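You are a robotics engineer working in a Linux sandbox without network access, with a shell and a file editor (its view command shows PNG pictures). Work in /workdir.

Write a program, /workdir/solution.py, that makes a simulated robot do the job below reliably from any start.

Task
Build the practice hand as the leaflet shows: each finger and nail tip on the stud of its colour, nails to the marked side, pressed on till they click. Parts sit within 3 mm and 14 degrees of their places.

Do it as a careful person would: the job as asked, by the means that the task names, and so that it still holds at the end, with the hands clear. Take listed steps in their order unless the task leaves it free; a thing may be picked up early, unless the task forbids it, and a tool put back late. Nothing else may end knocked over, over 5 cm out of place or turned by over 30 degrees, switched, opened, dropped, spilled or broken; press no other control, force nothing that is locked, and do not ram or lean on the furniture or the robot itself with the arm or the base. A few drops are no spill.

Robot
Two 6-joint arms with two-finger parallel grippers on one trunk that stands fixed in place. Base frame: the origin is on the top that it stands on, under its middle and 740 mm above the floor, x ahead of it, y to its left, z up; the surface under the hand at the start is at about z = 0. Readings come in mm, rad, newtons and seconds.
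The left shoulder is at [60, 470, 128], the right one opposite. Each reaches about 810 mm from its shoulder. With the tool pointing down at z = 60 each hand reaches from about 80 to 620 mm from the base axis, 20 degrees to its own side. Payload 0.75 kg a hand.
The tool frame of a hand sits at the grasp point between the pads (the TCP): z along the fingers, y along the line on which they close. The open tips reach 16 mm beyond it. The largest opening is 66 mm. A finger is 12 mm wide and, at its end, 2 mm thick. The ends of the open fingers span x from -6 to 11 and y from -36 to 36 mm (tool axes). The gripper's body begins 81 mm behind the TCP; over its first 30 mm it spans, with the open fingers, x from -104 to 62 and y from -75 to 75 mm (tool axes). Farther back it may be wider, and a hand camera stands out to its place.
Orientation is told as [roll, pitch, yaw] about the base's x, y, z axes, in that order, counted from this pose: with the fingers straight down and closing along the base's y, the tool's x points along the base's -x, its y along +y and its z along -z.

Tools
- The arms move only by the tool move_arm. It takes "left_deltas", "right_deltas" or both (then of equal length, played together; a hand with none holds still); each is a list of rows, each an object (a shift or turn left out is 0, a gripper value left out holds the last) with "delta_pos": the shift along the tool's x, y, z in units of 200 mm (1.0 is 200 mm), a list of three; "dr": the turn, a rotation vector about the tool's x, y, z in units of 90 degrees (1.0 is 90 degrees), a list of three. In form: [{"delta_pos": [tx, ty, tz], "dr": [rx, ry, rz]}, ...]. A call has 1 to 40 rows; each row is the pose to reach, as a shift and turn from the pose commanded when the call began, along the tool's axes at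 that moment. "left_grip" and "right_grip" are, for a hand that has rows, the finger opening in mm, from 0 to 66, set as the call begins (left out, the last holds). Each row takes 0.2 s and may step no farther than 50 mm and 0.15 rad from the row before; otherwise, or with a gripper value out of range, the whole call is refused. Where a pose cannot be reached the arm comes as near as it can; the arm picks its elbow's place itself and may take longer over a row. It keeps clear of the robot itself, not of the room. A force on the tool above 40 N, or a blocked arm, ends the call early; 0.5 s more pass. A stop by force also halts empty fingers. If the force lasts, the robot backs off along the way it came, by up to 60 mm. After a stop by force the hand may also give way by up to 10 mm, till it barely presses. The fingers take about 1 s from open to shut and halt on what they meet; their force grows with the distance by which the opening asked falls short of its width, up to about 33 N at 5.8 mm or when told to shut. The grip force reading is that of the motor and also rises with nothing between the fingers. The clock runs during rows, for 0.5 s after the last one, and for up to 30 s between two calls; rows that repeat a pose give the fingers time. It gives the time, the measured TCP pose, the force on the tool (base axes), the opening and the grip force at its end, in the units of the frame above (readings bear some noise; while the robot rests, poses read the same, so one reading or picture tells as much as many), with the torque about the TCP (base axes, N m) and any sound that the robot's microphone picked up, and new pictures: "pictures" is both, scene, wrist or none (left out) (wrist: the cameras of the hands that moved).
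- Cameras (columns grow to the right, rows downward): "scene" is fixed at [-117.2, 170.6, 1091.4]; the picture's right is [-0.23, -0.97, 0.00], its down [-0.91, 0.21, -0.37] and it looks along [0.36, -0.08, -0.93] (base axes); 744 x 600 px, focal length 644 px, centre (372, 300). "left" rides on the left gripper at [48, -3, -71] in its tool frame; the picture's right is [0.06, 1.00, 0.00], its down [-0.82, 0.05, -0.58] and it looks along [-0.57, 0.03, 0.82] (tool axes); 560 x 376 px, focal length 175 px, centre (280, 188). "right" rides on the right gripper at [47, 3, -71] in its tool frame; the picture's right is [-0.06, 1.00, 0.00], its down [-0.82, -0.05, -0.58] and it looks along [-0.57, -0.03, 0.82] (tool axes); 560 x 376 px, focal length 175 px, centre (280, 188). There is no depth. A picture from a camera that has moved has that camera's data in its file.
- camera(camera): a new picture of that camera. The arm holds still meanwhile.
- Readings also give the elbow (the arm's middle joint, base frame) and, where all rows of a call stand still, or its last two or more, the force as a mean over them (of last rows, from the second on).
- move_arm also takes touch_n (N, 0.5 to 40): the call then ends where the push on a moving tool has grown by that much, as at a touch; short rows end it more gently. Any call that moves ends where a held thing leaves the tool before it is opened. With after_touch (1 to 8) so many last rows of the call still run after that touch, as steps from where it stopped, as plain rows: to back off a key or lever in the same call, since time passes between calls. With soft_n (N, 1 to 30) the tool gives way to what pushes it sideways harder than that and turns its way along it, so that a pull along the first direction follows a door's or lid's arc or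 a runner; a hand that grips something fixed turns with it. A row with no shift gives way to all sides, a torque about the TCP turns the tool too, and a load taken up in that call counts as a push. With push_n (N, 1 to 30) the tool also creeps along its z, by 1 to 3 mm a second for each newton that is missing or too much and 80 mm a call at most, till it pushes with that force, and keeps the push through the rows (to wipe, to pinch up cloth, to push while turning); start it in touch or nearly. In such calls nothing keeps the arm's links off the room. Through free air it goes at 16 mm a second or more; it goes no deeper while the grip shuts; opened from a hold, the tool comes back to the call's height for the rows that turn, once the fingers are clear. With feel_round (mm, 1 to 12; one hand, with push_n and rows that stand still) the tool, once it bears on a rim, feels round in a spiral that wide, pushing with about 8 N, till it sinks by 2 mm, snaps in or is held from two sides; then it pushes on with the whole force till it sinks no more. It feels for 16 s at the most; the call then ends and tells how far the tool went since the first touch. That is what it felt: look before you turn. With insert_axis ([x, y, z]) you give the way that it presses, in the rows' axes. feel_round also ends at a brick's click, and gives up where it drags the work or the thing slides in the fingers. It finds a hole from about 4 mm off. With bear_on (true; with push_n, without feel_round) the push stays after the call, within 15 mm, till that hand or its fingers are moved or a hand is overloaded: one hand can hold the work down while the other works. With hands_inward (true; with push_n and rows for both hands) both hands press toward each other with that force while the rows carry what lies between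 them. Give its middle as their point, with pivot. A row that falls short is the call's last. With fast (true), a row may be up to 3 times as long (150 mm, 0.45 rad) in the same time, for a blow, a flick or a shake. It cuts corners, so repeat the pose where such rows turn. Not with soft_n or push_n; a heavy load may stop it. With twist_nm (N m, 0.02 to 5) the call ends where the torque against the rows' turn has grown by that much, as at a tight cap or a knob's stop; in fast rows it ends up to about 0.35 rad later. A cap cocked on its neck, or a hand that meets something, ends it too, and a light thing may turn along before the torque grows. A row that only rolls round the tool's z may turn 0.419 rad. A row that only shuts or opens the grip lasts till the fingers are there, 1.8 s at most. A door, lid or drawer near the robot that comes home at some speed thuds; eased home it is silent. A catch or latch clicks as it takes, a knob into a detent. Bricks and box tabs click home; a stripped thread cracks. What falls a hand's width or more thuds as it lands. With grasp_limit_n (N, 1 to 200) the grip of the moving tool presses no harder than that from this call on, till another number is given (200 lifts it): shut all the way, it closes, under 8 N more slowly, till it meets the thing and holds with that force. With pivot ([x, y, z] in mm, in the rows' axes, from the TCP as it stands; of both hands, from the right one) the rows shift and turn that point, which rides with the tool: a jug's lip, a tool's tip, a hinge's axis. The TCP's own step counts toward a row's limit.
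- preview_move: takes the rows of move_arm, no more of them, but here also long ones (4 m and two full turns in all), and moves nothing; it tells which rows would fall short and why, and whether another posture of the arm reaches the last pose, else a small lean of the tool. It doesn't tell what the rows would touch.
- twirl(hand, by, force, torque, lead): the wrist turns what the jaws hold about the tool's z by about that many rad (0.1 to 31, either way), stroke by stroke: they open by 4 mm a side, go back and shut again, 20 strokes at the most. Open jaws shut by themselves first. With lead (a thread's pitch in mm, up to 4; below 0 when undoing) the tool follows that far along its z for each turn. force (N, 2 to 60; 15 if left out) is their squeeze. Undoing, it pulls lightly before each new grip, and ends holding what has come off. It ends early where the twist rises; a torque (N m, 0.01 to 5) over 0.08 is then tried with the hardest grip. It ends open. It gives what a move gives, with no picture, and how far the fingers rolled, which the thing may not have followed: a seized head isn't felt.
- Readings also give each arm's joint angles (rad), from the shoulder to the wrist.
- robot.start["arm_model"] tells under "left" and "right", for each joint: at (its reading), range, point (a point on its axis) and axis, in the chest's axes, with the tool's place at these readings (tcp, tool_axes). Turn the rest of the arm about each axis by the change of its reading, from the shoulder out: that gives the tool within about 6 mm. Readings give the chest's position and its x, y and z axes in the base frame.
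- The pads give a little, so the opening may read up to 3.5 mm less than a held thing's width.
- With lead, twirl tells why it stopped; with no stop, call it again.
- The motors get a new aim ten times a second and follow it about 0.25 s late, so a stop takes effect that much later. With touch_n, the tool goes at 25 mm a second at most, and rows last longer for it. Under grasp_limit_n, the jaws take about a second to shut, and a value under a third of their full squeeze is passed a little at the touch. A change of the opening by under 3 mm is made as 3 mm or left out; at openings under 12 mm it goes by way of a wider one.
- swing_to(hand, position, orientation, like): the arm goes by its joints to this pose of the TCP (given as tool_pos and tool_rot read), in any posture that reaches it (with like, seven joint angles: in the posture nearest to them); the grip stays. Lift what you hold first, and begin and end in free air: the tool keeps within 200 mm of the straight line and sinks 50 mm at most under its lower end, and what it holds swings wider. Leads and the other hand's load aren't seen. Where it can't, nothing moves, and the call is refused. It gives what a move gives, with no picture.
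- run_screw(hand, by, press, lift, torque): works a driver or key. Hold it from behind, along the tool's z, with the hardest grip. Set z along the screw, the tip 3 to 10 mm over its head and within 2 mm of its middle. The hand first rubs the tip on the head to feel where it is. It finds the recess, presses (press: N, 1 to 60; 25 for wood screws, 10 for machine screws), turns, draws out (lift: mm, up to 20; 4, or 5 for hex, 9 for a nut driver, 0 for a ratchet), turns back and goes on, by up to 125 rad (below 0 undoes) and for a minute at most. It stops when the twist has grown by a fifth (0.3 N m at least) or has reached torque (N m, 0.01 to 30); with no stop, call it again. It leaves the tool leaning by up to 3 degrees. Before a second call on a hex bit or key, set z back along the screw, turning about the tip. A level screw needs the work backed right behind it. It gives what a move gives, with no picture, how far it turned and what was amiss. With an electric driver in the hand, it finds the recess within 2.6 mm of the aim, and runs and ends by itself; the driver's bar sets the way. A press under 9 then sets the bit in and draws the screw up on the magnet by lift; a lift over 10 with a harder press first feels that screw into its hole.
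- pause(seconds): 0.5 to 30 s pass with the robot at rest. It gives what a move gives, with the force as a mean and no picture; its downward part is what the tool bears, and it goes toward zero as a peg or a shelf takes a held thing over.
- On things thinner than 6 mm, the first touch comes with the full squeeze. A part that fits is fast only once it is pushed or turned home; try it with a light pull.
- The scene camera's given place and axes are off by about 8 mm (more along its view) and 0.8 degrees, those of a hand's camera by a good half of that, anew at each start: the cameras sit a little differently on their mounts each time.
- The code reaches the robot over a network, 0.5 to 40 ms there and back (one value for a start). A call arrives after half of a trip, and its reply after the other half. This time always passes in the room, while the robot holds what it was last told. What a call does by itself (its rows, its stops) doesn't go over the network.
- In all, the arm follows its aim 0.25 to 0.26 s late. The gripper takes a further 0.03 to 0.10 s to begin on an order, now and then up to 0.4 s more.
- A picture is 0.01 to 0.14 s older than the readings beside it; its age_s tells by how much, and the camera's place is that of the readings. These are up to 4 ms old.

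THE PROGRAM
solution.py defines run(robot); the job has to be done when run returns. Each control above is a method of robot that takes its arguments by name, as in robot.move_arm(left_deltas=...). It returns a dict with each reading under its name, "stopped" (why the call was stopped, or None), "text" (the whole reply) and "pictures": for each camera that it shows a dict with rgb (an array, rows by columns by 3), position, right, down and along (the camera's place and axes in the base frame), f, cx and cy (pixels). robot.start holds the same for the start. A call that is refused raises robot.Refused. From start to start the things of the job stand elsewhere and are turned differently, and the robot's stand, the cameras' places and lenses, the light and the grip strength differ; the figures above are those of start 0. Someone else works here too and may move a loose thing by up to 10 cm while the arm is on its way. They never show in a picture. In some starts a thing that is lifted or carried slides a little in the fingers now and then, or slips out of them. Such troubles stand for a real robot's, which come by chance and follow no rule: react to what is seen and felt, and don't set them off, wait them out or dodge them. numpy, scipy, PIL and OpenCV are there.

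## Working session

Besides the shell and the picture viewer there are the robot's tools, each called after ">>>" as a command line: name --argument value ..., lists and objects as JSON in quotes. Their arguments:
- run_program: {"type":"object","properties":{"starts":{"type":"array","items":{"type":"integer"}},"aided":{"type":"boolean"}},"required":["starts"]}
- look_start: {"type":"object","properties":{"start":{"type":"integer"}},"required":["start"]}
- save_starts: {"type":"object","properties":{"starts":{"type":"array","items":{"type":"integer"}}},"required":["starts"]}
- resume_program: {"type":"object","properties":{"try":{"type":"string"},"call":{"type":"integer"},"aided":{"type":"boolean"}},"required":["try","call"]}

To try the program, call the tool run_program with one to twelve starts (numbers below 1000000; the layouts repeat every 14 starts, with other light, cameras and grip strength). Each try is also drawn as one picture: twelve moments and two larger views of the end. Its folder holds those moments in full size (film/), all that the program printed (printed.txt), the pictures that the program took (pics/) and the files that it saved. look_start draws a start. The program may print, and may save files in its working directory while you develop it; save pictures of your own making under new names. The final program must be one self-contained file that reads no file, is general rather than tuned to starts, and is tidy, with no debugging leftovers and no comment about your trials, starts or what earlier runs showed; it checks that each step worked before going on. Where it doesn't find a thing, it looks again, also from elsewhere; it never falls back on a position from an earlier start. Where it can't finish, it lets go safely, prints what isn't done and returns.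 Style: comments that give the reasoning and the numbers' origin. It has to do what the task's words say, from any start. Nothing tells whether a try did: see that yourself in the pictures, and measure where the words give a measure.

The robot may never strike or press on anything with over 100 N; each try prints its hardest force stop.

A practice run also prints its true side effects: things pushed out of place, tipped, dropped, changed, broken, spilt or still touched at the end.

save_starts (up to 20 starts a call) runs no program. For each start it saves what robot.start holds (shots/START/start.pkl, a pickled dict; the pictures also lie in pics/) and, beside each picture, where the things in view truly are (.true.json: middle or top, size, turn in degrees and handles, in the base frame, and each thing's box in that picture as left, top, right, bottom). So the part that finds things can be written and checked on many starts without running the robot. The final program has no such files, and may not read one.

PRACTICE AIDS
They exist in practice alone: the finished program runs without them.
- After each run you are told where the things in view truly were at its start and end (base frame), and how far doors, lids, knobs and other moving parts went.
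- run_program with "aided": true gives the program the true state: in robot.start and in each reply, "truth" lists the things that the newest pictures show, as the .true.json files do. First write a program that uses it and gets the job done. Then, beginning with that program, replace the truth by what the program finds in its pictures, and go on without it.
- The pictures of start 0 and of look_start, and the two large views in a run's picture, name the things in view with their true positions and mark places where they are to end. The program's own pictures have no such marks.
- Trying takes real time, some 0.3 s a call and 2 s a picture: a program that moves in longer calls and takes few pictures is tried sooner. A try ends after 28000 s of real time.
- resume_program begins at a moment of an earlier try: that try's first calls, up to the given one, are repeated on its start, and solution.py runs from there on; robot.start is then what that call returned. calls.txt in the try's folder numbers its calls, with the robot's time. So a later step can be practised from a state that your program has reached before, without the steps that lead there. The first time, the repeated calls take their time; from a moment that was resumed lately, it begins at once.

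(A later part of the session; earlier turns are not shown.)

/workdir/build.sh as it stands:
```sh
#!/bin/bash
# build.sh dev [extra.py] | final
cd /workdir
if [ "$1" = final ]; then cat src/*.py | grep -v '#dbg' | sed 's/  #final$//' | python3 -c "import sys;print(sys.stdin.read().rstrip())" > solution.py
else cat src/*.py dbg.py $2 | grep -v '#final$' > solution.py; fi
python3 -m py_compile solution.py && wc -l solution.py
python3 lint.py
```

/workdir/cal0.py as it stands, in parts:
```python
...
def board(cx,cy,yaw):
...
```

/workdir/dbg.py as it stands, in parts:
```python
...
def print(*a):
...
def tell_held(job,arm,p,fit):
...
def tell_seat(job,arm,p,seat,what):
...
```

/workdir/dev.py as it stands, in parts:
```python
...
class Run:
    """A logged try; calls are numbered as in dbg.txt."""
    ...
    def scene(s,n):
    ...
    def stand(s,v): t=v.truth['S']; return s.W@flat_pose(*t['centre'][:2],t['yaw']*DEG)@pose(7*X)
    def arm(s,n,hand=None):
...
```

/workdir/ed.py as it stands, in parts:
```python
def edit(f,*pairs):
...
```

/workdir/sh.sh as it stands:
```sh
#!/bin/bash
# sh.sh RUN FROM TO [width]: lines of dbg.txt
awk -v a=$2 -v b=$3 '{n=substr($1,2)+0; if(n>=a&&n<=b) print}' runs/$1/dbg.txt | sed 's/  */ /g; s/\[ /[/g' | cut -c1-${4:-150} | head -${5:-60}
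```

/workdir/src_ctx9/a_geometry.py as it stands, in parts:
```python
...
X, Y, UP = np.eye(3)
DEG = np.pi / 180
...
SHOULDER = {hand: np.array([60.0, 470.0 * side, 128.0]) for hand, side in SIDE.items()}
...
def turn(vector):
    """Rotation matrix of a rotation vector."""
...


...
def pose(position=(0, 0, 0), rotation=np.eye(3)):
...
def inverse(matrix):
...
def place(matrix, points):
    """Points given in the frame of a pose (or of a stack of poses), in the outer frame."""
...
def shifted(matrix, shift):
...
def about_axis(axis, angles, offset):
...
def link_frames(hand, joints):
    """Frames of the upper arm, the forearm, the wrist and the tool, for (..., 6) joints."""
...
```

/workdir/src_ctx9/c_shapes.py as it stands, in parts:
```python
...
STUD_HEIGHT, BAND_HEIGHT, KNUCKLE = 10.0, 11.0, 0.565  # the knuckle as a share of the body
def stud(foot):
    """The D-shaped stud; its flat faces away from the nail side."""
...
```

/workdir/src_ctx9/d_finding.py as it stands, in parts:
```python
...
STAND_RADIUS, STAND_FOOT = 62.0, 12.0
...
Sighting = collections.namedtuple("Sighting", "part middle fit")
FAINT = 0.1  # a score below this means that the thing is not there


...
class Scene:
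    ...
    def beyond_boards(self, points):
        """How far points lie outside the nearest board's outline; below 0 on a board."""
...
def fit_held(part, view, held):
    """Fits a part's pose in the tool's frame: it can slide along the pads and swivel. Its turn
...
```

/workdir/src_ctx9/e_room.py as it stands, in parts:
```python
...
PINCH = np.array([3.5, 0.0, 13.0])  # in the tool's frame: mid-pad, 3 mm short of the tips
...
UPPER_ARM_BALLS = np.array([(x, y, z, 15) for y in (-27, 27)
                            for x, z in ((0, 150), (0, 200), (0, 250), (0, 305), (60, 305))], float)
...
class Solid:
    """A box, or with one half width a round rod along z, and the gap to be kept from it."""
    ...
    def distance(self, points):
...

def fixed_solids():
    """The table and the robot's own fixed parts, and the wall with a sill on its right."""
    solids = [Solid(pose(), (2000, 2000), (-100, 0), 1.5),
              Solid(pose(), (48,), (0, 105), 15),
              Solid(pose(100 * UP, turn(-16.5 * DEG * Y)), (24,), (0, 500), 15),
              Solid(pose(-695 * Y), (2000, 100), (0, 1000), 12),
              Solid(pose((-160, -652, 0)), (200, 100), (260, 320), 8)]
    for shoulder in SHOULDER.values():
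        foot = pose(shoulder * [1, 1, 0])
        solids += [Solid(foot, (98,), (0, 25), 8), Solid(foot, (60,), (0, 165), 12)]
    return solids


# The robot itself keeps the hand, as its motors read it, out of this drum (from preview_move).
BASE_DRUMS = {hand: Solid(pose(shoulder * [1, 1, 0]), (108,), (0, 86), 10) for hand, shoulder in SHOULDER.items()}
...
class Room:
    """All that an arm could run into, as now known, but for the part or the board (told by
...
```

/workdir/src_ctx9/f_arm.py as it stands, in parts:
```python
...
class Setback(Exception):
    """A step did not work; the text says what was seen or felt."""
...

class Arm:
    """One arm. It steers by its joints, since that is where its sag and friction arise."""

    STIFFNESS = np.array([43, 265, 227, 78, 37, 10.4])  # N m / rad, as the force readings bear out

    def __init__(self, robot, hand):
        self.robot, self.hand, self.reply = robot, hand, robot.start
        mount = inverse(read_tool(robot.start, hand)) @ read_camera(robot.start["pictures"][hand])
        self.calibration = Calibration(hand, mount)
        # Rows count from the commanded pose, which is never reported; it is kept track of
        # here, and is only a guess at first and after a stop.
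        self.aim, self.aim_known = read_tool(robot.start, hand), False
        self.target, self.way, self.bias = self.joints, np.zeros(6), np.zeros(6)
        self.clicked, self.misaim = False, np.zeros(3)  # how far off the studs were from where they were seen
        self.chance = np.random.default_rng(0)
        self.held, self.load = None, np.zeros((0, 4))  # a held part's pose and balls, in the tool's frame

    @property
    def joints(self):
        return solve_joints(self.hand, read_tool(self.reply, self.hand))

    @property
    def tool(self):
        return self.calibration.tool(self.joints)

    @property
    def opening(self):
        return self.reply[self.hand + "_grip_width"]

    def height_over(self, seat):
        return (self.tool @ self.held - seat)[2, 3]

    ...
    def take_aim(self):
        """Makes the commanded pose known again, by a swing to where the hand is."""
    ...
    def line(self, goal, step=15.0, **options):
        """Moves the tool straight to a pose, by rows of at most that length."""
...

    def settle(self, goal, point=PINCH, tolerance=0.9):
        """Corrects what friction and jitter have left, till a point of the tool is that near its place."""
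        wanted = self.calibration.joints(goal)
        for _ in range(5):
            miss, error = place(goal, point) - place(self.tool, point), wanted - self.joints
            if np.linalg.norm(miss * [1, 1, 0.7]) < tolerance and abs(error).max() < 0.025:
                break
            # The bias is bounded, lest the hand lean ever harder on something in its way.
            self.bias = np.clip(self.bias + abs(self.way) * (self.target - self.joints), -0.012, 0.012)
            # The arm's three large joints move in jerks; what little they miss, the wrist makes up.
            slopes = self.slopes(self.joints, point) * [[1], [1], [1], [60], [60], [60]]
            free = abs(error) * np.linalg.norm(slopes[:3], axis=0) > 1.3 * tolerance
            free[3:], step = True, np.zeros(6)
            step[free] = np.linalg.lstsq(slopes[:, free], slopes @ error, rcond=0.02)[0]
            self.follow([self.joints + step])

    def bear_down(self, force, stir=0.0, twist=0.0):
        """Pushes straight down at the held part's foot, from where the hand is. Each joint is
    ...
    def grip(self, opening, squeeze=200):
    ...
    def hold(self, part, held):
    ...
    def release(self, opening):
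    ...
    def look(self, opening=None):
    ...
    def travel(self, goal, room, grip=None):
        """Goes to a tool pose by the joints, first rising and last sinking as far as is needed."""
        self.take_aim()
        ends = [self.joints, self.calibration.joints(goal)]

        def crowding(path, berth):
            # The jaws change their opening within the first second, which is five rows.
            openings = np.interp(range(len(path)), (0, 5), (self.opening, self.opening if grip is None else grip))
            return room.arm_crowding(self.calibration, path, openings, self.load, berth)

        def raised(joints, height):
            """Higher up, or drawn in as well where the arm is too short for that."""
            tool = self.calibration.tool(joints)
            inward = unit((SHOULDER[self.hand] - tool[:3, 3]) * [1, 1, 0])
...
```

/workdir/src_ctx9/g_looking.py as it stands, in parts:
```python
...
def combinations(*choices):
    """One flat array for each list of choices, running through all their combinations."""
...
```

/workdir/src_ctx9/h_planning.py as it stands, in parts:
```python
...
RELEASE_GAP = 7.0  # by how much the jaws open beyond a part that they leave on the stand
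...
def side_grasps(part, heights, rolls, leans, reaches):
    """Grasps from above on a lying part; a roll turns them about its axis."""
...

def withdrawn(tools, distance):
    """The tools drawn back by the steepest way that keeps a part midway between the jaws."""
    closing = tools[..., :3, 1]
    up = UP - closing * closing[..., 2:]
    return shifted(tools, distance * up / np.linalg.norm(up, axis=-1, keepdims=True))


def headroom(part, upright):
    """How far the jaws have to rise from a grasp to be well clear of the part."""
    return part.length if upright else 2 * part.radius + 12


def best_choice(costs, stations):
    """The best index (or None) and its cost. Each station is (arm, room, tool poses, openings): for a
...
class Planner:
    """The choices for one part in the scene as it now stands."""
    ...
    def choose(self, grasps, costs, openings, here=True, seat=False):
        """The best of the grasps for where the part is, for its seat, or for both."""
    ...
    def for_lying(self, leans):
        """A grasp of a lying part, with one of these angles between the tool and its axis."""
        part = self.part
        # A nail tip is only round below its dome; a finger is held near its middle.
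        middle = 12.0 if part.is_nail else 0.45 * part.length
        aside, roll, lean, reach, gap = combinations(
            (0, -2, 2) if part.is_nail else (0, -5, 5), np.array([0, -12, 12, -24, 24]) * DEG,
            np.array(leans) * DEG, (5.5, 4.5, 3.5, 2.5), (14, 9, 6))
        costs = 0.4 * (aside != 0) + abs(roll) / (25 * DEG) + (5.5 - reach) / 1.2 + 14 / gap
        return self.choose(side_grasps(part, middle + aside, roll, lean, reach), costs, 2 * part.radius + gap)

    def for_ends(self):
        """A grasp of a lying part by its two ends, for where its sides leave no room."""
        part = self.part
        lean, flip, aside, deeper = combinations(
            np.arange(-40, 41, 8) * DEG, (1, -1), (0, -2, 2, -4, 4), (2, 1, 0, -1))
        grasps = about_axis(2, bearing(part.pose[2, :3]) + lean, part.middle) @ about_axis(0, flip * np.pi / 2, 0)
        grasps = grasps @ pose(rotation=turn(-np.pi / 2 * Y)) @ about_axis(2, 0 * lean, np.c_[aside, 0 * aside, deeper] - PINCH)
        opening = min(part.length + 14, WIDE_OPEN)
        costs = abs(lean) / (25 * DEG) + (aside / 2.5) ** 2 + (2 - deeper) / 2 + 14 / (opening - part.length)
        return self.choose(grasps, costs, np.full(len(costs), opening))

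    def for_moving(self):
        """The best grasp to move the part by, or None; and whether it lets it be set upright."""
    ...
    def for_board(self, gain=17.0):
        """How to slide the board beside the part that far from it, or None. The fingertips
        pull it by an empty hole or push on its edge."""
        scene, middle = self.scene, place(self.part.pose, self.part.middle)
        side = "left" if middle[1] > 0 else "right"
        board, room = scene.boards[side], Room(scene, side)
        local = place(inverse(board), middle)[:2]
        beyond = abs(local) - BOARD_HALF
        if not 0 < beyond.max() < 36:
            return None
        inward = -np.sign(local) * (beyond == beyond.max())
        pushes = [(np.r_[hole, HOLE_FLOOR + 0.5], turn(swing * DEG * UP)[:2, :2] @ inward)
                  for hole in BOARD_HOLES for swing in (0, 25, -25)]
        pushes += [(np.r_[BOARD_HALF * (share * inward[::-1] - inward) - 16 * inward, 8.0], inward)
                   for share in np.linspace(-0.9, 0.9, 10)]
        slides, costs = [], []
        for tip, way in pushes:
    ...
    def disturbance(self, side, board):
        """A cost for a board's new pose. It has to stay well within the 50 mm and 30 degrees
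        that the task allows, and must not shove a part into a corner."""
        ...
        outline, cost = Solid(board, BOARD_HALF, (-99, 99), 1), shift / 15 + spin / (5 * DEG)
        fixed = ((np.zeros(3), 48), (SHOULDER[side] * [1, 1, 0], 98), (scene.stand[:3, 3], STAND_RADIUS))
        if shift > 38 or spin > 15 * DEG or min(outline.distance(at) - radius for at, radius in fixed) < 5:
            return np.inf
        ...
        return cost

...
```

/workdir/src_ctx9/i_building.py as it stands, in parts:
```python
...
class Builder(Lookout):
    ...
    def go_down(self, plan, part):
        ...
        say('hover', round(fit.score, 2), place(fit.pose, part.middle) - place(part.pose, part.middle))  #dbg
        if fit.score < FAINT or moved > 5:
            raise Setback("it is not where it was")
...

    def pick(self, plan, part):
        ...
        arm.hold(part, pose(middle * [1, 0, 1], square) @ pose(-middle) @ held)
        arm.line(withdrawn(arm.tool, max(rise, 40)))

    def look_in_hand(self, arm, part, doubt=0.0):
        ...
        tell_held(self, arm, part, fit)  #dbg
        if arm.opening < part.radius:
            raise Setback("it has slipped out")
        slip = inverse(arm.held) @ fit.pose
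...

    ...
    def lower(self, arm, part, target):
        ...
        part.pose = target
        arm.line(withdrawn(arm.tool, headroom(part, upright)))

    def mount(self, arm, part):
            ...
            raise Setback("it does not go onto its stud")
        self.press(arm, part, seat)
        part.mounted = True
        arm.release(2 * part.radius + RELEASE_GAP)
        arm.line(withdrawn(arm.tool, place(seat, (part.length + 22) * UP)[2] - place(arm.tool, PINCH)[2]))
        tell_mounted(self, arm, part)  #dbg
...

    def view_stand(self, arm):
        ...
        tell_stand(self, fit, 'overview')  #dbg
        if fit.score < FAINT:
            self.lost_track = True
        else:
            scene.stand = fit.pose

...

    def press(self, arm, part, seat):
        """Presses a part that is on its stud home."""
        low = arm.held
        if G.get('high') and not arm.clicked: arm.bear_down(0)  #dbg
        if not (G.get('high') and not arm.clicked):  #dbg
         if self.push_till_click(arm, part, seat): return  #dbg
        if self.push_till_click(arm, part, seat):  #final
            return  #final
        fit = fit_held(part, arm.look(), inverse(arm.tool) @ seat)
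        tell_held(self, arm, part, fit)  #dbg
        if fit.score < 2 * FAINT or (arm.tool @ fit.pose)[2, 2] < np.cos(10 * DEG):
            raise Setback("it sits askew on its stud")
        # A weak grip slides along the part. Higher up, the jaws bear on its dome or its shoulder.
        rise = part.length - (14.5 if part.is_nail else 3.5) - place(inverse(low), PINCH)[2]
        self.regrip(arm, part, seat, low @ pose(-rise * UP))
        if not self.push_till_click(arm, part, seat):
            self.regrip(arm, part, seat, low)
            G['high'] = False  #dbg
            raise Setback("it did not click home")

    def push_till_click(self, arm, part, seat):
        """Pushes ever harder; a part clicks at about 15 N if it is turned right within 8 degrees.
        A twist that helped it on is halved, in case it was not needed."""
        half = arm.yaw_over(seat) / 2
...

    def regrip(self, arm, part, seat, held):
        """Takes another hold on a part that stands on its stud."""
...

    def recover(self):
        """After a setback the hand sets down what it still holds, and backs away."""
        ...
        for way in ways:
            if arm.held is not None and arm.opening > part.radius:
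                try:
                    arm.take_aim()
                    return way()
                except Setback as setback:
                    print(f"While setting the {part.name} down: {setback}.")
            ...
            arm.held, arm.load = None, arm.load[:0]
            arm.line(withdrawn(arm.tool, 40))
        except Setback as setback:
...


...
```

```bash
cd /workdir && grep -B2 'askew' runs/022_start{31,22}/dbg.txt | grep held | cut -c1-150 | head; echo; grep -B2 -h 'regrip w' runs/022_start*/dbg.txt | grep ' held' | cut -c1-130 | sort -k3 -n | head -12; ./sh.sh 022_start31 425 440 160 24
```

```text
runs/022_start31/dbg.txt-#390 held -0.57 w 17.4 foot [0.3 2.  5. ] turn [ 0.  -1.8  7.7]  [ 2.3 -1.1 -5.5] tilt -5 yaw -7
runs/022_start31/dbg.txt-#436 held -0.13 w 17.1 foot [-0.7 -0.4  7.2] turn [-0.5 -0.2 -6.9]  [ 0.9  1.9 -7. ] tilt -4 yaw 5
runs/022_start31/dbg.txt-#474 held -0.53 w 17.4 foot [-0.7  0.6  6.5] turn [-0.1 -3.  -0.3]  [-0.3  1.2 -6.5] tilt -2 yaw -0
runs/022_start31/dbg.txt-#513 held -0.47 w 17.1 foot [0.7 0.4 7.2] turn [-0.1 -3.   0.2]  [ 0.3  0.3 -7.7] tilt -1 yaw -0
runs/022_start31/dbg.txt-#548 held -0.49 w 17.1 foot [0.1 0.4 5.5] turn [ 0.  -1.4 -0.2]  [ 1.1  0.9 -6.9] tilt -1 yaw 1
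runs/022_start31/dbg.txt-#585 held -0.55 w 17.4 foot [0.6 0.2 6.5] turn [ 0.  -2.1 -0.2]  [ 1.4  1.9 -6.9] tilt -3 yaw -1
runs/022_start22/dbg.txt-#548 held 0.86 w 17.1 foot [-14.3   0.1  -0.6] turn [ -0.3 -39.4   0.1]  [ 0.2  1.  -2.4] tilt 39 yaw 3
runs/022_start22/dbg.txt-#581 held -0.28 w 17.3 foot [-1.4  0.2  5.2] turn [ 0.1 -2.8 -0.1]  [-1.2  1.3 -5.4] tilt 3 yaw -0

#310 held 0.24 w 14.1 foot [-2.5 -0.1  1.7] turn [ 0.3 -1.2 -0.2]  [-1.8  0.1 -0.9] tilt 1 yaw 0
#614 held 0.25 w 17.1 foot [-2.4  0.3  4.7] turn [-0.  -2.6  0.1]  [-0.2  2.1 -4.5] tilt 3 yaw -0
#825 held 0.36 w 14.8 foot [0.7 0.3 3.5] turn [-0.6  0.6  0. ]  [-0.9 -1.5 -4.1] tilt -3 yaw -1
#233 held 0.40 w 16.5 foot [-2.1  0.5  2.2] turn [-0.1 -2.1  0.1]  [-0.5 -1.9 -0.7] tilt 2 yaw 0
#401 held 0.42 w 13.9 foot [-3.   0.2  0.8] turn [ 0.1 -1.8 -0.1]  [-0.5 -1.2 -0.4] tilt 2 yaw 1
#713 held 0.47 w 17.2 foot [-2.3 -0.3  5. ] turn [ 1.  -1.4  0.1]  [ 1.2 -5.8 -3.8] tilt -1 yaw -1
#320 held 0.50 w 15.0 foot [-2.8  0.1  0.3] turn [-0.  -2.2 -0.1]  [-0.7 -1.  -0. ] tilt 2 yaw 2
#1099 held 0.57 w 17.1 foot [-3.6  1.2 -6.7] turn [-0.1  4.1  6.7]  [-2.5 -1.5 -1.7] tilt -1 yaw -3
#911 held 0.63 w 13.1 foot [ 0.9 -0.1  4.7] turn [-0.1  2.9  0.1]  [-0.4  1.5 -4.4] tilt 2 yaw -2
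#120 held 0.70 w 18.3 foot [-0.9  0.1  0.4] turn [0.2 4.9 0.1]  [-0.4  3.1 -2.5] tilt 2 yaw -1
#413 held 0.70 w 16.4 foot [-1.9 -0.2  2. ] turn [0.2 1.4 0.2]  [-0.8 -0.6 -2.5] tilt 2 yaw -2
#110 held 0.80 w 18.0 foot [-0.6  0.7  2.1] turn [-0.4  4.   0.1]  [-1.3 -1.1 -1.5] tilt 3 yaw 3
#425 step [-0.9 0.1 8.2] [0.1 0.6 0. ] F [-1. -2.7 5.1] t=732 TRUE [0.2 -0.3 8. ] tilt 2 yaw 0
#426 aim [0. -1.2 0. ]
#428 above [0.7 -0.2 12.3] [0.2 -0.1 0. ] F [-1.3 -5. -0.3] t=735 TRUE [2.4 -0.3 12. ] tilt 1 yaw 0
#429 touch [-0.4 -0.6 8.2] [-0.1 0.3 -0.1] F [1.7 8.7 6.4] t=735 TRUE [1.1 0.1 9. ] tilt 5 yaw 0
#429 wiggle 0
#430 step [-0.2 -0.5 8.2] [-0.2 0. -0.1] F [-1.2 -5. 5.4] t=737 TRUE [1.1 0.1 8. ] tilt 5 yaw 0
#430 wiggle 1
#431 step [-0.1 -0.4 8.2] [-0.1 0. -0.1] F [-1.3 -3. 5.4] t=739 TRUE [1.5 -0.8 8. ] tilt 5 yaw 0
#431 wiggle 2
#432 step [0.1 -0.5 7.1] [2. -0.1 6.7] F [-1.7 -3.3 4. ] t=741 TRUE [1.5 -0.8 7. ] tilt 5 yaw 6
#432 wiggle 3
#433 step [0.2 -0.2 5.7] [-2.1 -0.2 -6.7] F [0.1 -0.1 5.8] t=743 TRUE [1.1 0.1 6. ] tilt 5 yaw -4
#433 wiggle 0
#434 step [0. -0.2 5.7] [-2.1 -0.4 -6.7] F [1.8 3.9 11.1] t=744 TRUE [1.1 0.1 6. ] tilt 5 yaw -4
#436 held -0.13 w 17.1 foot [-0.7 -0.4 7.2] turn [-0.5 -0.2 -6.9] [0.9 1.9 -7. ] tilt -4 yaw 5
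#436 !! The red nail tip: it sits askew on its stud.
#436 target [304. -146. 0.]
#437 >> right stopped in row 6 : the force on the tool passed its limit at 40 N (the readings are from after the stop)
#437 !! While setting the red nail tip down: the right arm stopped in row 6 (right hand): the force on the tool passed its limit at 40 N (the readings are from 
#438 !! While setting the red nail tip down: there is no place to set it down.
#438 target [304.3 -146.3 0.1]
#440 held 0.69 w 17.4 foot [-0.7 0.2 1.3] turn [-0. -3.7 -0. ] [0.3 -2. -1.9] tilt -0 yaw 1
#440 slip taken over
```

```bash
cd /workdir && ./sh.sh 022_start31 60 135 160 50
```

```text
#61 in [-0.4 0.1 0.3] [-1.1, -0.9, 1.9]
#62 slid [1.8 0. 0.7] [4.2, -3.0, 1.6]
#71 board off plan [-0.9 -0.4] -0.0 total [-14.5 -1. ] 4.3 ERR [0.6 1.6]
#71 == inspect Fr
#75 inspect Fr 0.69 [291. 304. 10.] tilt 90 ERR [-0.4 2. -0.3] tilt 1
#75 move Fr 2.9 True
#75 plan left lean 60 pinch [-0.8 -0.2 18. ] open+9 roll 12
#77 hover 0.91 [0.9 -0.5 0. ]
#77 hover Fr 0.69 [291. 303. 10.] tilt 90 ERR [0.5 1.5 -0.3] tilt 1
#81 down [1.9 0.2 -0. ] [0.7, -0.4, 2.1]
#83 at grasp [0.6 0.2 -0.4] [3.8, -0.9, -0.3]
#84 width 18.0 14.5 21
#85 target [376. 340. 0.]
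#88 held 0.70 w 18.0 foot [-1.2 0.2 1.8] turn [-0. -0.3 -0. ] [1.5 0.1 1.2] tilt -2 yaw -164
#88 slip taken over
#90 down [1.1 0. 1.5] [-4.6, 0.7, 8.5]
#92 == inspect Fr
#97 inspect Fr 0.67 [378. 341. 20.] tilt 0 ERR [1.8 1.2 0.1] tilt 0 yaw -165
#97 creases -26 0.0 124
#100 creases -16 0.85 12
#100 creased Fr 0.67 [378. 341. 20.] tilt 0 ERR [1.8 1.2 0.1] tilt 0 yaw -1
#100 plan left lean -0 pinch [0. 0. 13.] open+14 roll 0
#104 hover 0.66 [-0.8 0.4 0. ]
#104 hover Fr 0.67 [377. 342. 20.] tilt 0 ERR [1. 1.6 0.1] tilt 0 yaw -1
#106 down [-0.6 -0.4 -0.1] [-0.4, 0.4, 2.2]
#106 at grasp [-0.6 -0.4 -0.1] [-0.4, 0.4, 2.2]
#107 width 18.3 14.5 21
#108 == mount Fr
#111 held 0.80 w 18.3 foot [-1.1 0.2 0. ] turn [-0. -1.1 0. ] [-0.5 2.8 -0.2] tilt 1 yaw -1
#113 held 0.73 w 18.3 foot [-1.2 0.2 0.2] turn [-0. -1.4 0. ] [-0.6 2.5 -0.2] tilt 1 yaw -0
#113 stand 0.96 moved [0.2 -0. 0. ] 0.0 [250.9 39.7 0. ] -115.4 ERR [-0.2 -0.3 0. ] 0.4
#113 seat [-0.2 0.1 0. ]
#113 aim [0. 0. 0.]
#116 above [-0.5 0.4 12.8] [-0.1 0.1 -0. ] F [-2.1 4.3 -0.8] t=253 TRUE [-0.2 0.6 15. ] tilt 3 yaw 0
#117 touch [-0.3 0.5 6.6] [0.2 -0.2 0. ] F [0. -0.2 3.3] t=254 TRUE [-0.2 0.6 9. ] tilt 3 yaw 0
#117 wiggle 0
#118 step [-0.3 -1.1 1.9] [-0.2 0. 0.1] F [0.1 -0.6 0.8] t=256 TRUE [-0.7 -0.8 4. ] tilt 3 yaw 0
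#120 held 0.70 w 18.3 foot [-0.9 0.1 0.4] turn [0.2 4.9 0.1] [-0.4 3.1 -2.5] tilt 2 yaw -1
#128 regrip w=5.1 [-0.2 -0.2 -0.5] [-0. 0.1 0.3] F [1.4 -2.6 1. ] t=265 TRUE [0.2 -0.3 1. ] tilt 1 yaw 13
#129 >> left heard: snap
#129 pushed 16 [-0.2 -1.2 -2.5] [-0.3 -0. 0.3] F [1.5 -3.6 16.8] t=267 TRUE [0.2 -0.3 0. ] tilt 1 yaw 13
#132 MOUNTED Fr TRUE [0.2 -0.3 0. ] tilt 0 yaw 13 real t=369
#134 overview 0.92 moved [-0.3 -0.1 0. ] -0.4 [251. 40. 0.] -115.7 ERR [-0.6 -0.3 0. ] 0.0
#134 == inspect Fy
```

```bash
cd /workdir && export OMP_NUM_THREADS=1 OPENBLAS_NUM_THREADS=1 && cat > e1.py <<'E'
from ed import edit
edit('d_finding.py',
("FAINT = 0.1  # a score below this means that the thing is not there\n",
 "# A thing counts as found from the first score on. One that was there a moment ago counts as\n"
 "# gone below the second: in the shade it may score 0, while a bare table scores -1.\n"
 "FAINT, GONE = 0.1, -0.35\n"))
edit('e_room.py',
(("def fixed_solids():","# The robot itself keeps"),
'''# The wall to the robot's right and its sill, which the upper arm nears as it leans back.
WALLS = [Solid(pose(-693 * Y), (2000, 100), (0, 1000), 12),
         Solid(pose((-160, -650, 0)), (200, 100), (260, 320), 8)]
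MAST_RADIUS, PLATE_RADIUS = 48.0, 106.0  # of the mast's foot, and of the plate under each arm


def fixed_solids():
    """The table, the walls and the robot's own fixed parts."""
    solids = [Solid(pose(), (2000, 2000), (-100, 0), 1.5), *WALLS,
              Solid(pose(), (MAST_RADIUS,), (0, 105), 15),
              Solid(pose(100 * UP, turn(-16.5 * DEG * Y)), (24,), (0, 500), 15)]
    for shoulder in SHOULDER.values():
        foot = pose(shoulder * [1, 1, 0])
        solids += [Solid(foot, (PLATE_RADIUS,), (0, 25), 6), Solid(foot, (60,), (0, 165), 12)]
    return solids


'''))
edit('f_arm.py',
("""    def settle(self, goal""",'''    def back_off(self, distance):
        """Draws the jaws back and up by that much, or as far as the walls leave room for."""
        for share in (1, 0.6, 0.3):
            tool = withdrawn(self.tool, share * distance)
            upper = place(link_frames(self.hand, self.calibration.joints(tool))[0], UPPER_ARM_BALLS[:, :3])
            if all((wall.distance(upper) > UPPER_ARM_BALLS[:, 3]).all() for wall in WALLS):
                return self.line(tool)

    def settle(self, goal'''),
("""        self.take_aim()
        ends = [""","""        self.take_aim()
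        if grip is not None and grip < self.opening - 3:
            self.grip(grip)  # the robot judges a call's rows by the opening that it begins with
        ends = ["""),
("# The jaws change their opening within","# The jaws open within"),
("""class Arm:
""",'''def withdrawn(tools, distance):
    """The tools drawn back by the steepest way that keeps a part midway between the jaws."""
    closing = tools[..., :3, 1]
    up = UP - closing * closing[..., 2:]
    return shifted(tools, distance * up / np.linalg.norm(up, axis=-1, keepdims=True))


class Arm:
'''))
edit('h_planning.py',
(("def withdrawn(tools","def headroom"),""),
("((np.zeros(3), 48), (SHOULDER[side] * [1, 1, 0], 98), (scene.stand[:3, 3], STAND_RADIUS))",
 "((np.zeros(3), MAST_RADIUS), (SHOULDER[side] * [1, 1, 0], PLATE_RADIUS), (scene.stand[:3, 3], STAND_RADIUS))"),
("0 < beyond.max() < 36","0 < beyond.max() < 70"))
edit('i_building.py',
("if fit.score < FAINT or moved > 5:","if fit.score < GONE or moved > 6:"),
("arm.line(withdrawn(arm.tool, max(rise, 40)))","arm.back_off(rise)"),
("arm.line(withdrawn(arm.tool, headroom(part, upright)))","arm.back_off(headroom(part, upright))"),
("arm.line(withdrawn(arm.tool, place(seat, (part.length + 22) * UP)[2] - place(arm.tool, PINCH)[2]))",
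 "arm.back_off(place(seat, (part.length + 22) * UP)[2] - place(arm.tool, PINCH)[2])"),
("arm.line(withdrawn(arm.tool, 40))","arm.back_off(40)"),
("""        if fit.score < FAINT:
            self.lost_track = True
            raise""","""        if fit.score < GONE:
            self.lost_track = True
            raise"""),
("""        self.press(arm, part, seat)
""","""        if not self.press(arm, part, seat):
            arm.line(shifted(arm.tool, (STUD_HEIGHT + 15) * UP), step=5)
            raise Setback("it did not click home")
"""),
(("    def press(self","    def push_till_click"),'''    def press(self, arm, part, seat):
        """Presses a part that is on its stud home. True if it has clicked."""
        if G.get('high') and not arm.clicked and not part.is_nail: arm.bear_down(0)  #dbg
        elif self.push_till_click(arm, part, seat): return True  #dbg
        if self.push_till_click(arm, part, seat):  #final
            return True  #final
        fit = fit_held(part, arm.look(), inverse(arm.tool) @ seat)
        tell_held(self, arm, part, fit)  #dbg
        if (arm.tool @ fit.pose)[2, 2] < np.cos(10 * DEG):  # it has keeled over, and would fall if let go
            return False
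        # A weak grip slides along the part. Higher up, the jaws bear on a nail tip's dome or on a
        # finger's shoulder. There they close on its stud's flat, so they had best be square to it.
        low = inverse(arm.held)
        rise = part.length - (14.5 if part.is_nail else 3.5) - place(low, PINCH)[2]
        highs = about_axis(2, np.arctan(low[0, 1] / low[1, 1]) * np.array([0, 1]), rise * UP) @ low
        best, _ = best_choice(np.array([4.0, 0.0]), [(arm, Room(self.scene, part), seat @ highs, arm.opening + 9)])
        for grasp in (highs[best or 0], low):
            self.regrip(arm, part, seat, grasp)
            if self.push_till_click(arm, part, seat):
                return True
        return False

'''),
(("    def regrip(self","    def recover"),'''    def regrip(self, arm, part, seat, grasp):
        """Takes another hold on a part that stands on its stud."""
        arm.release(2 * part.radius + RELEASE_GAP)
        arm.line(seat @ grasp, step=8)
        arm.settle(seat @ grasp)
        arm.grip(0)
        if arm.opening < 3:
            raise Setback("it has fallen off its stud")
        arm.hold(part, inverse(grasp))
        tell_seat(self, arm, part, seat, 'regrip w=%.1f' % arm.opening)  #dbg

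'''))
E
python3 e1.py && ./build.sh dev && cat t_plan.py | head -60; cat src/a_geometry.py | sed -n '1,139p'
```

```text
2324 solution.py
from t_find import *
class A:
    def __init__(s,c): s.calibration=c; s.hand=c.hand; s.tool=pose((200,250*SIDE[c.hand],100))
for s in map(int,sys.argv[1:]):
    sc,cal,V=scene_of(s); arms=[A(c) for c in cal.values()]; sc.first_boards=dict(sc.boards)
    for p,T in zip(sc.parts,pickle.load(open(f'cache_parts{s}.pkl','rb'))): p.pose=T
    out=[];t=time.time()
    for p in sc.parts:
        k=('N' if p.is_nail else 'F')+p.colour[0]
        if p.pose is not None:
            o=k
            for it in range(3):
                P=Planner(sc,p,arms)
                if p.upright(): o+=' D' if P.for_seat() else ' carry'; break
                pl,up=P.for_moving(); o+=' %s'%('NONE' if pl is None else '%s%.1f'%('up' if up else 'end' if endwise(pl.grasp) else 'lay',pl.cost))
                if pl and pl.cost<7: break
                sl=P.for_board()
                if not sl: o+=' noslide'; break
                e=copy.copy(sc); e.boards={**sc.boards,sl.side:sl.board}; b,_=Planner(e,p,arms).for_moving()
                if pl and not(b and b.cost<pl.cost-2): o+=' (nohelp)'; break
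                R=sl.board@inverse(sc.boards[sl.side]); D=inverse(sc.first_boards[sl.side])@sl.board
                o+=' SLIDE(z%.0f tot%.0f/%.0f)'%(place(sl.start,TIP_CORNERS.mean(0))[2],np.linalg.norm(D[:3,3]),bearing(D[:3,0])/DEG)
                for q in sc.loose():
                    if q.pose[1,3]*SIDE[sl.side]>0 and sc.beyond_boards(place(q.pose,q.middle))<0: q.pose=R@q.pose
                sc.boards=e.boards
                for q in sc.loose():
                    for _ in range(40):
                        l=place(inverse(sl.board),place(q.pose,q.shape.corners)); b=abs(l[:,:2])-BOARD_HALF; m=l.mean(0)
                        if m[2]<14 and b.max(1).min()<-1:
                            bb=abs(m[:2])-BOARD_HALF; q.pose=shifted(q.pose,sl.board[:3,:2]@(np.sign(m[:2])*(bb==bb.max())))
            out.append(o)
        p.pose=None; p.mounted=True
    print(s,round(time.time()-t),'; '.join(out),flush=True)
"""Builds the practice hand: five fingers onto the stand, then a nail tip onto each finger.

Units are mm, rad and N; a pose is a 4x4 matrix in the base frame.
"""
import collections
import copy
import itertools

import cv2
import numpy as np
from scipy.optimize import least_squares
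from scipy.spatial.transform import Rotation

# --------------------------------------------------------------------------------------
# Poses and the arm's kinematics
# --------------------------------------------------------------------------------------

X, Y, UP = np.eye(3)
DEG = np.pi / 180
SIDE = {"left": 1, "right": -1}
POINTING_DOWN = np.diag([-1.0, 1.0, -1.0])  # the tool's axes at orientation [0, 0, 0]

# Link lengths as robot.start["arm_model"] gives them. Here the joints
# of both arms are counted the same way round, and the elbow from its right angle.
SHOULDER = {hand: np.array([60.0, 470.0 * side, 128.0]) for hand, side in SIDE.items()}
UPPER_ARM, FOREARM, HAND_LENGTH = np.array([60.0, 0.0, 300.0]), 300.0, 200.0


def unit(v):
    return v / max(np.linalg.norm(v), 1e-9)


def wrap(angle):
    return (angle + np.pi) % (2 * np.pi) - np.pi


def heading(angle):
    return np.array([np.cos(angle), np.sin(angle), 0.0])


def bearing(v):
    return np.arctan2(v[1], v[0])


def turn(vector):
    """Rotation matrix of a rotation vector."""
    return cv2.Rodrigues(np.asarray(vector, float))[0]


def turn_vector(matrix):
    return Rotation.from_matrix(matrix[:3, :3]).as_rotvec()


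def pose(position=(0, 0, 0), rotation=np.eye(3)):
    matrix = np.eye(4)
    matrix[:3, :3], matrix[:3, 3] = rotation, position
    return matrix


def inverse(matrix):
    return pose(-matrix[:3, :3].T @ matrix[:3, 3], matrix[:3, :3].T)


def place(matrix, points):
    """Points given in the frame of a pose (or of a stack of poses), in the outer frame."""
    points = np.asarray(points, float)
    origin = matrix[..., :3, 3]
    return points @ np.swapaxes(matrix[..., :3, :3], -1, -2) + (
        origin[..., None, :] if points.ndim > 1 else origin)


def shifted(matrix, shift):
    moved = np.array(matrix)
    moved[..., :3, 3] += shift
    return moved


def flat_pose(x, y, yaw, z=0.0):
    return pose((x, y, z), turn(yaw * UP))


def blend(start, end, share):
    """The pose that lies a share of the way along the straight line between two poses."""
    spin = turn_vector(end[:3, :3] @ start[:3, :3].T)
    return pose(start[:3, 3] + share * (end - start)[:3, 3], turn(share * spin) @ start[:3, :3])


def about_axis(axis, angles, offset):
    i, j = (axis + 1) % 3, (axis + 2) % 3
    frames = np.zeros(np.shape(angles) + (4, 4))
    frames[..., axis, axis] = frames[..., 3, 3] = 1
    frames[..., i, i] = frames[..., j, j] = np.cos(angles)
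    frames[..., j, i], frames[..., i, j] = np.sin(angles), -np.sin(angles)
    frames[..., :3, 3] = offset
    return frames


FLANGE_TO_TOOL = pose((HAND_LENGTH, 0, 0), [[0, 0, 1], [0, 1, 0], [-1, 0, 0]])


def link_frames(hand, joints):
    """Frames of the upper arm, the forearm, the wrist and the tool, for (..., 6) joints."""
    q = np.moveaxis(np.asarray(joints, float), -1, 0)
    upper = about_axis(2, q[0], SHOULDER[hand]) @ about_axis(1, q[1], 0)
    fore = upper @ about_axis(1, q[2], UPPER_ARM) @ about_axis(0, q[3], 0)
    wrist = fore @ about_axis(1, q[4], FOREARM * X)
    return upper, fore, wrist, wrist @ about_axis(0, q[5], 0) @ FLANGE_TO_TOOL


def solve_joints(hand, tool):
    """Joints (elbow up, wrist bent down) for (..., 4, 4) tool poses; NaN out of reach."""
    wrist = tool[..., :3, 3] - HAND_LENGTH * tool[..., :3, 2] - SHOULDER[hand]
    swing = np.arctan2(wrist[..., 1], wrist[..., 0])
    out, high = np.hypot(wrist[..., 0], wrist[..., 1]), wrist[..., 2]
    span, upper = np.hypot(out, high), np.linalg.norm(UPPER_ARM)
    cosine = (upper ** 2 + span ** 2 - FOREARM ** 2) / (2 * upper * span)
    rise = np.arctan2(high, out) + np.arccos(np.where(abs(cosine) <= 1, cosine, np.nan))
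    shoulder = np.arctan2(UPPER_ARM[2], UPPER_ARM[0]) - rise
    pitch = -np.arctan2(high - upper * np.sin(rise), out - upper * np.cos(rise))
    fore = about_axis(2, swing, 0) @ about_axis(1, pitch, 0)
    rest = np.swapaxes(fore, -1, -2) @ tool @ inverse(FLANGE_TO_TOOL)
    return np.stack([swing, shoulder, pitch - shoulder,
                     np.arctan2(rest[..., 1, 0], -rest[..., 2, 0]),
                     np.arccos(np.clip(rest[..., 0, 0], -1, 1)),
                     np.arctan2(rest[..., 0, 1], rest[..., 0, 2])], -1)


def read_tool(reply, hand):
    """The tool's pose as the motors tell it."""
    spin = Rotation.from_euler("xyz", reply[hand + "_tool_rot"]).as_matrix()
    return pose(reply[hand + "_tool_pos"], spin @ POINTING_DOWN)


def read_camera(picture):
    """A hand camera's pose (x right, y down, z along the view) as the motors tell it."""
    axes = np.stack([picture["right"], picture["down"], picture["along"]], 1)
    return pose(picture["position"], Rotation.from_matrix(axes).as_matrix())
```

```bash
cd /workdir && export OMP_NUM_THREADS=1 OPENBLAS_NUM_THREADS=1 && cat > e2.py <<'E'
from ed import edit
edit('f_arm.py',
("""    def height_over(self""",'''    @property
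    def holding(self):
        return self.held is not None and self.opening > 3  # even a stud is 6 mm thick

    def height_over(self'''))
edit('i_building.py',
("""            arm.line(shifted(arm.tool, (STUD_HEIGHT + 15) * UP), step=5)
""",""),
("""        if arm.opening < part.radius:
            raise Setback("it has slipped out")""","""        if not arm.holding:
            raise Setback("it has slipped out")"""),
("""        if arm.opening < 3:
            raise Setback("it has fallen off its stud")
        arm.hold(part, inverse(grasp))
""","""        arm.hold(part, inverse(grasp))
        if not arm.holding:
            raise Setback("it has fallen off its stud")
"""),
("""            if arm.held is not None and arm.opening > part.radius:
                try:
                    arm.take_aim()
                    return way()
""","""            if arm.holding:
                try:
                    arm.take_aim()
                    arm.back_off(2 * STUD_HEIGHT)  # the part may still be on its stud
                    return way()
"""))
E
python3 e2.py && ./build.sh dev && cat > t_c25.py <<'E'
from t_why import *
R=Run('022_start25'); sc,part=R.scene(382); arms=[R.arm(382,'left'),R.arm(382,'right')]
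print(part.pose[:3,3],part.pose[:3,2],sc.beyond_boards(place(part.pose,part.middle)), place(part.pose,part.middle)-SHOULDER['left'])
for f in range(3):
    part.failures=f; P=Planner(sc,part,arms); t=time.time()
    pl,up=P.for_moving(); sl=P.for_board(); print(f,pl and pl.cost,up,sl and sl.board[:2,3]-sc.boards['left'][:2,3],time.time()-t)
    if sl:
        e=copy.copy(sc); e.boards={**sc.boards,'left':sl.board}; b,_=Planner(e,part,arms).for_moving(); print('  eased',b and b.cost)
E
python3 t_c25.py; python3 t_why.py | cut -c1-170
```

```text
2328 solution.py
[126.82 380.57   7.2 ] [-0.38 -0.93  0.  ] 36.54186937579769 [  58.56 -109.82 -120.8 ]
0 None True [  0.53 -16.99] 1.1566729545593262
  eased 10.002718347875842
1 None True [  0.53 -16.99] 1.2008159160614014
  eased 10.772912510613054
2 None True [  0.53 -16.99] 1.185300588607788
  eased 11.329718997685788
[126.82 380.57   7.2 ] [-0.38 -0.93  0.  ] [-0.52  0.85 -1.37]
45 19.8 own+drum 1.0 (d 0) s0 1.5 s5 0.5 s13 22.7 | own+drum 1.0 (d 0)
45 24.8 own+drum 0.4 (d 4) s0 1.5 s13 22.7 | own+drum 0.4 (d 4)
45 30 own+drum 0.1 (d 8) s0 1.5 s13 22.7 | own+drum 0.1 (d 8)
52 19.8 own+drum 1.6 (d -3) s5 0.8 s13 1.8 | own+drum 1.6 (d -3)
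52 24.8 own+drum 0.7 (d 1) s5 0.1 s13 2.5 | own+drum 0.8 (d 1)
52 30 own+drum 0.2 (d 6) s13 2.6 | own+drum 0.2 (d 6)
60 19.8 own+drum 4.0 (d -10) s5 1.2 s13 0.2 | own+drum 3.1 (d -7)
60 24.8 own+drum 2.5 (d -6) s5 0.4 s13 0.3 | own+drum 1.8 (d -3)
60 30 own+drum 1.3 (d -1) s13 1.8 | own+drum 0.9 (d 0)
75 19.8 own+drum 9.5 (d -21) s5 2.1 | own+drum 5.8 (d -14)
75 24.8 own+drum 7.4 (d -17) s5 1.3 | own+drum 4.1 (d -10)
75 30 own+drum 6.4 (d -15) s5 0.2 | own+drum 3.4 (d -8)
90 19.8 own+drum 16.4 (d -30) s5 3.4 s6 0.8 | own+drum 9.4 (d -21) s6 0.8
90 24.8 own+drum 14.1 (d -28) s5 2.5 s6 0.3 | own+drum 7.3 (d -17) s6 0.3
90 30 own+drum 11.8 (d -24) s5 0.9 | own+drum 6.6 (d -16)
-60 19.8 own+drum 6.6 (d -16) s5 1.2 | own+drum 4.2 (d -11)
-60 24.8 own+drum 4.7 (d -12) s5 0.4 | own+drum 3.0 (d -7)
-60 30 own+drum 3.1 (d -7) s13 0.7 | own+drum 1.8 (d -3)
-75 19.8 own+drum 13.0 (d -26) s5 2.1 s6 0.1 | own+drum 6.2 (d -15)
-75 24.8 own+drum 10.5 (d -22) s5 1.3 s6 0.1 | own+drum 6.2 (d -15)
-75 30 own+drum 9.0 (d -20) s5 0.2 s6 0.1 | own+drum 4.5 (d -11)
```

```bash
cd /workdir && export OMP_NUM_THREADS=1 OPENBLAS_NUM_THREADS=1 && cat > e3.py <<'E'
from ed import edit
edit('h_planning.py',
(("        middle = 12.0 if part.is_nail","    def for_ends"),'''        body = part.length - STUD_HEIGHT
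        middle, step = (12.0, 1.5) if part.is_nail else (0.55 * body, 0.14 * body)
        aside, roll, lean, reach, gap = combinations(
            (0, -1, 1, -2, 2), np.arange(-36, 37, 12) * DEG, np.array(leans) * DEG, (5.5, 4.5, 3.5, 2.5), (14, 9, 6))
        costs = 0.35 * aside ** 2 + (roll / (22 * DEG)) ** 2 + (5.5 - reach) / 1.2 + 14 / gap
        grasps = side_grasps(part, middle + step * aside, roll, lean, reach)
        return self.choose(grasps, costs, 2 * part.radius + gap)

'''))
E
python3 e3.py && ./build.sh dev && python3 t_c25.py && time python3 t_plan.py 0 1 2 3 5 8 9 11 12 13 | cut -c1-330
```

```text
2329 solution.py
[126.82 380.57   7.2 ] [-0.38 -0.93  0.  ] 36.54186937579769 [  58.56 -109.82 -120.8 ]
0 None True [  0.53 -16.99] 3.3303580284118652
  eased 8.6120862444792
1 None True [  0.53 -16.99] 3.1613872051239014
  eased 8.822115017412266
2 None True [ -0.66 -17.43] 3.1651313304901123
  eased 9.145938987925998
0 13 Fr D; Fy D; Fg D; Fb end12.3 SLIDE(z16 tot17/0) up3.4; Fp lay7.6 SLIDE(z16 tot0/0) up3.9; Nr lay5.8; Ny end13.5 SLIDE(z16 tot19/2) up3.9; Ng D; Nb up1.0; Np NONE SLIDE(z16 tot12/2) up4.7
1 17 Fr up8.1 (nohelp); Fy end5.6; Fg up3.3; Fb up2.6; Fp end9.1 SLIDE(z16 tot19/-0) end4.0; Nr end11.8 SLIDE(z16 tot19/0) up3.0; Ny up1.0; Ng up1.0; Nb D; Np D
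2 17 Fr D; Fy end4.5; Fg D; Fb end9.1 SLIDE(z16 tot19/-0) lay4.0; Fp end4.0; Nr NONE SLIDE(z8 tot17/-0) lay4.1; Ny D; Ng end10.3 noslide; Nb NONE SLIDE(z16 tot14/-4) up1.0; Np lay4.2
3 12 Fr end15.4 SLIDE(z16 tot13/4) up4.2; Fy D; Fg D; Fb end6.2; Fp D; Nr up1.0; Ny NONE SLIDE(z16 tot17/-0) lay4.0; Ng up3.5; Nb D; Np lay4.0
5 20 Fr end6.9; Fy end4.3; Fg end8.4 SLIDE(z16 tot19/-2) up3.0; Fb end15.2 SLIDE(z16 tot7/-2) up1.9; Fp end5.1; Nr end4.1; Ny end7.9 SLIDE(z16 tot18/-7) up3.6; Ng NONE SLIDE(z16 tot24/-2) up2.7; Nb D; Np lay4.0
8 40 Fr D; Fy D; Fg NONE SLIDE(z16 tot17/-0) up5.6; Fb end6.9; Fp end4.0; Nr D; Ny NONE SLIDE(z16 tot19/0) end5.3; Ng end7.1 SLIDE(z16 tot30/0) up1.8; Nb NONE SLIDE(z16 tot16/-2) lay16.1 (nohelp); Np lay6.3
9 23 Fr D; Fy D; Fg D; Fb D; Fp end15.7 SLIDE(z16 tot17/-0) end5.1; Nr lay17.2 SLIDE(z16 tot17/0) lay4.0; Ny NONE SLIDE(z16 tot0/0) lay5.5; Ng end4.0; Nb end11.4 SLIDE(z16 tot19/0) up3.8; Np NONE SLIDE(z16 tot19/0) end7.0 (nohelp)
11 17 Fr up2.5; Fy end9.0 SLIDE(z16 tot10/5) up4.8; Fg lay12.4 SLIDE(z16 tot10/0) lay6.3; Fb up3.4; Fp up6.7; Nr D; Ny up4.2; Ng D; Nb lay15.6 SLIDE(z16 tot17/-0) lay4.0; Np up2.5
12 11 Fr D; Fy end7.4 SLIDE(z16 tot17/0) end4.2; Fg D; Fb end9.8 SLIDE(z16 tot0/0) up3.5; Fp D; Nr D; Ny D; Ng end4.0; Nb D; Np NONE SLIDE(z8 tot15/2) lay4.0
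13 8 Fr end4.0; Fy D; Fg D; Fb D; Fp end6.8; Nr up2.2; Ny end13.6 SLIDE(z16 tot19/-0) up4.0; Ng up1.0; Nb carry; Np end5.6
real	3m2.546s
user	3m1.745s
sys	0m0.404s
```

```bash
cd /workdir
free -m | head -2; du -sh runs; df -h /workdir | tail -1
```

```text
               total        used        free      shared  buff/cache   available
Mem:            3984         340        3443          13         434        3644
2.6G	runs
/dev/vda        252G  4.0G   78G   5% /
```

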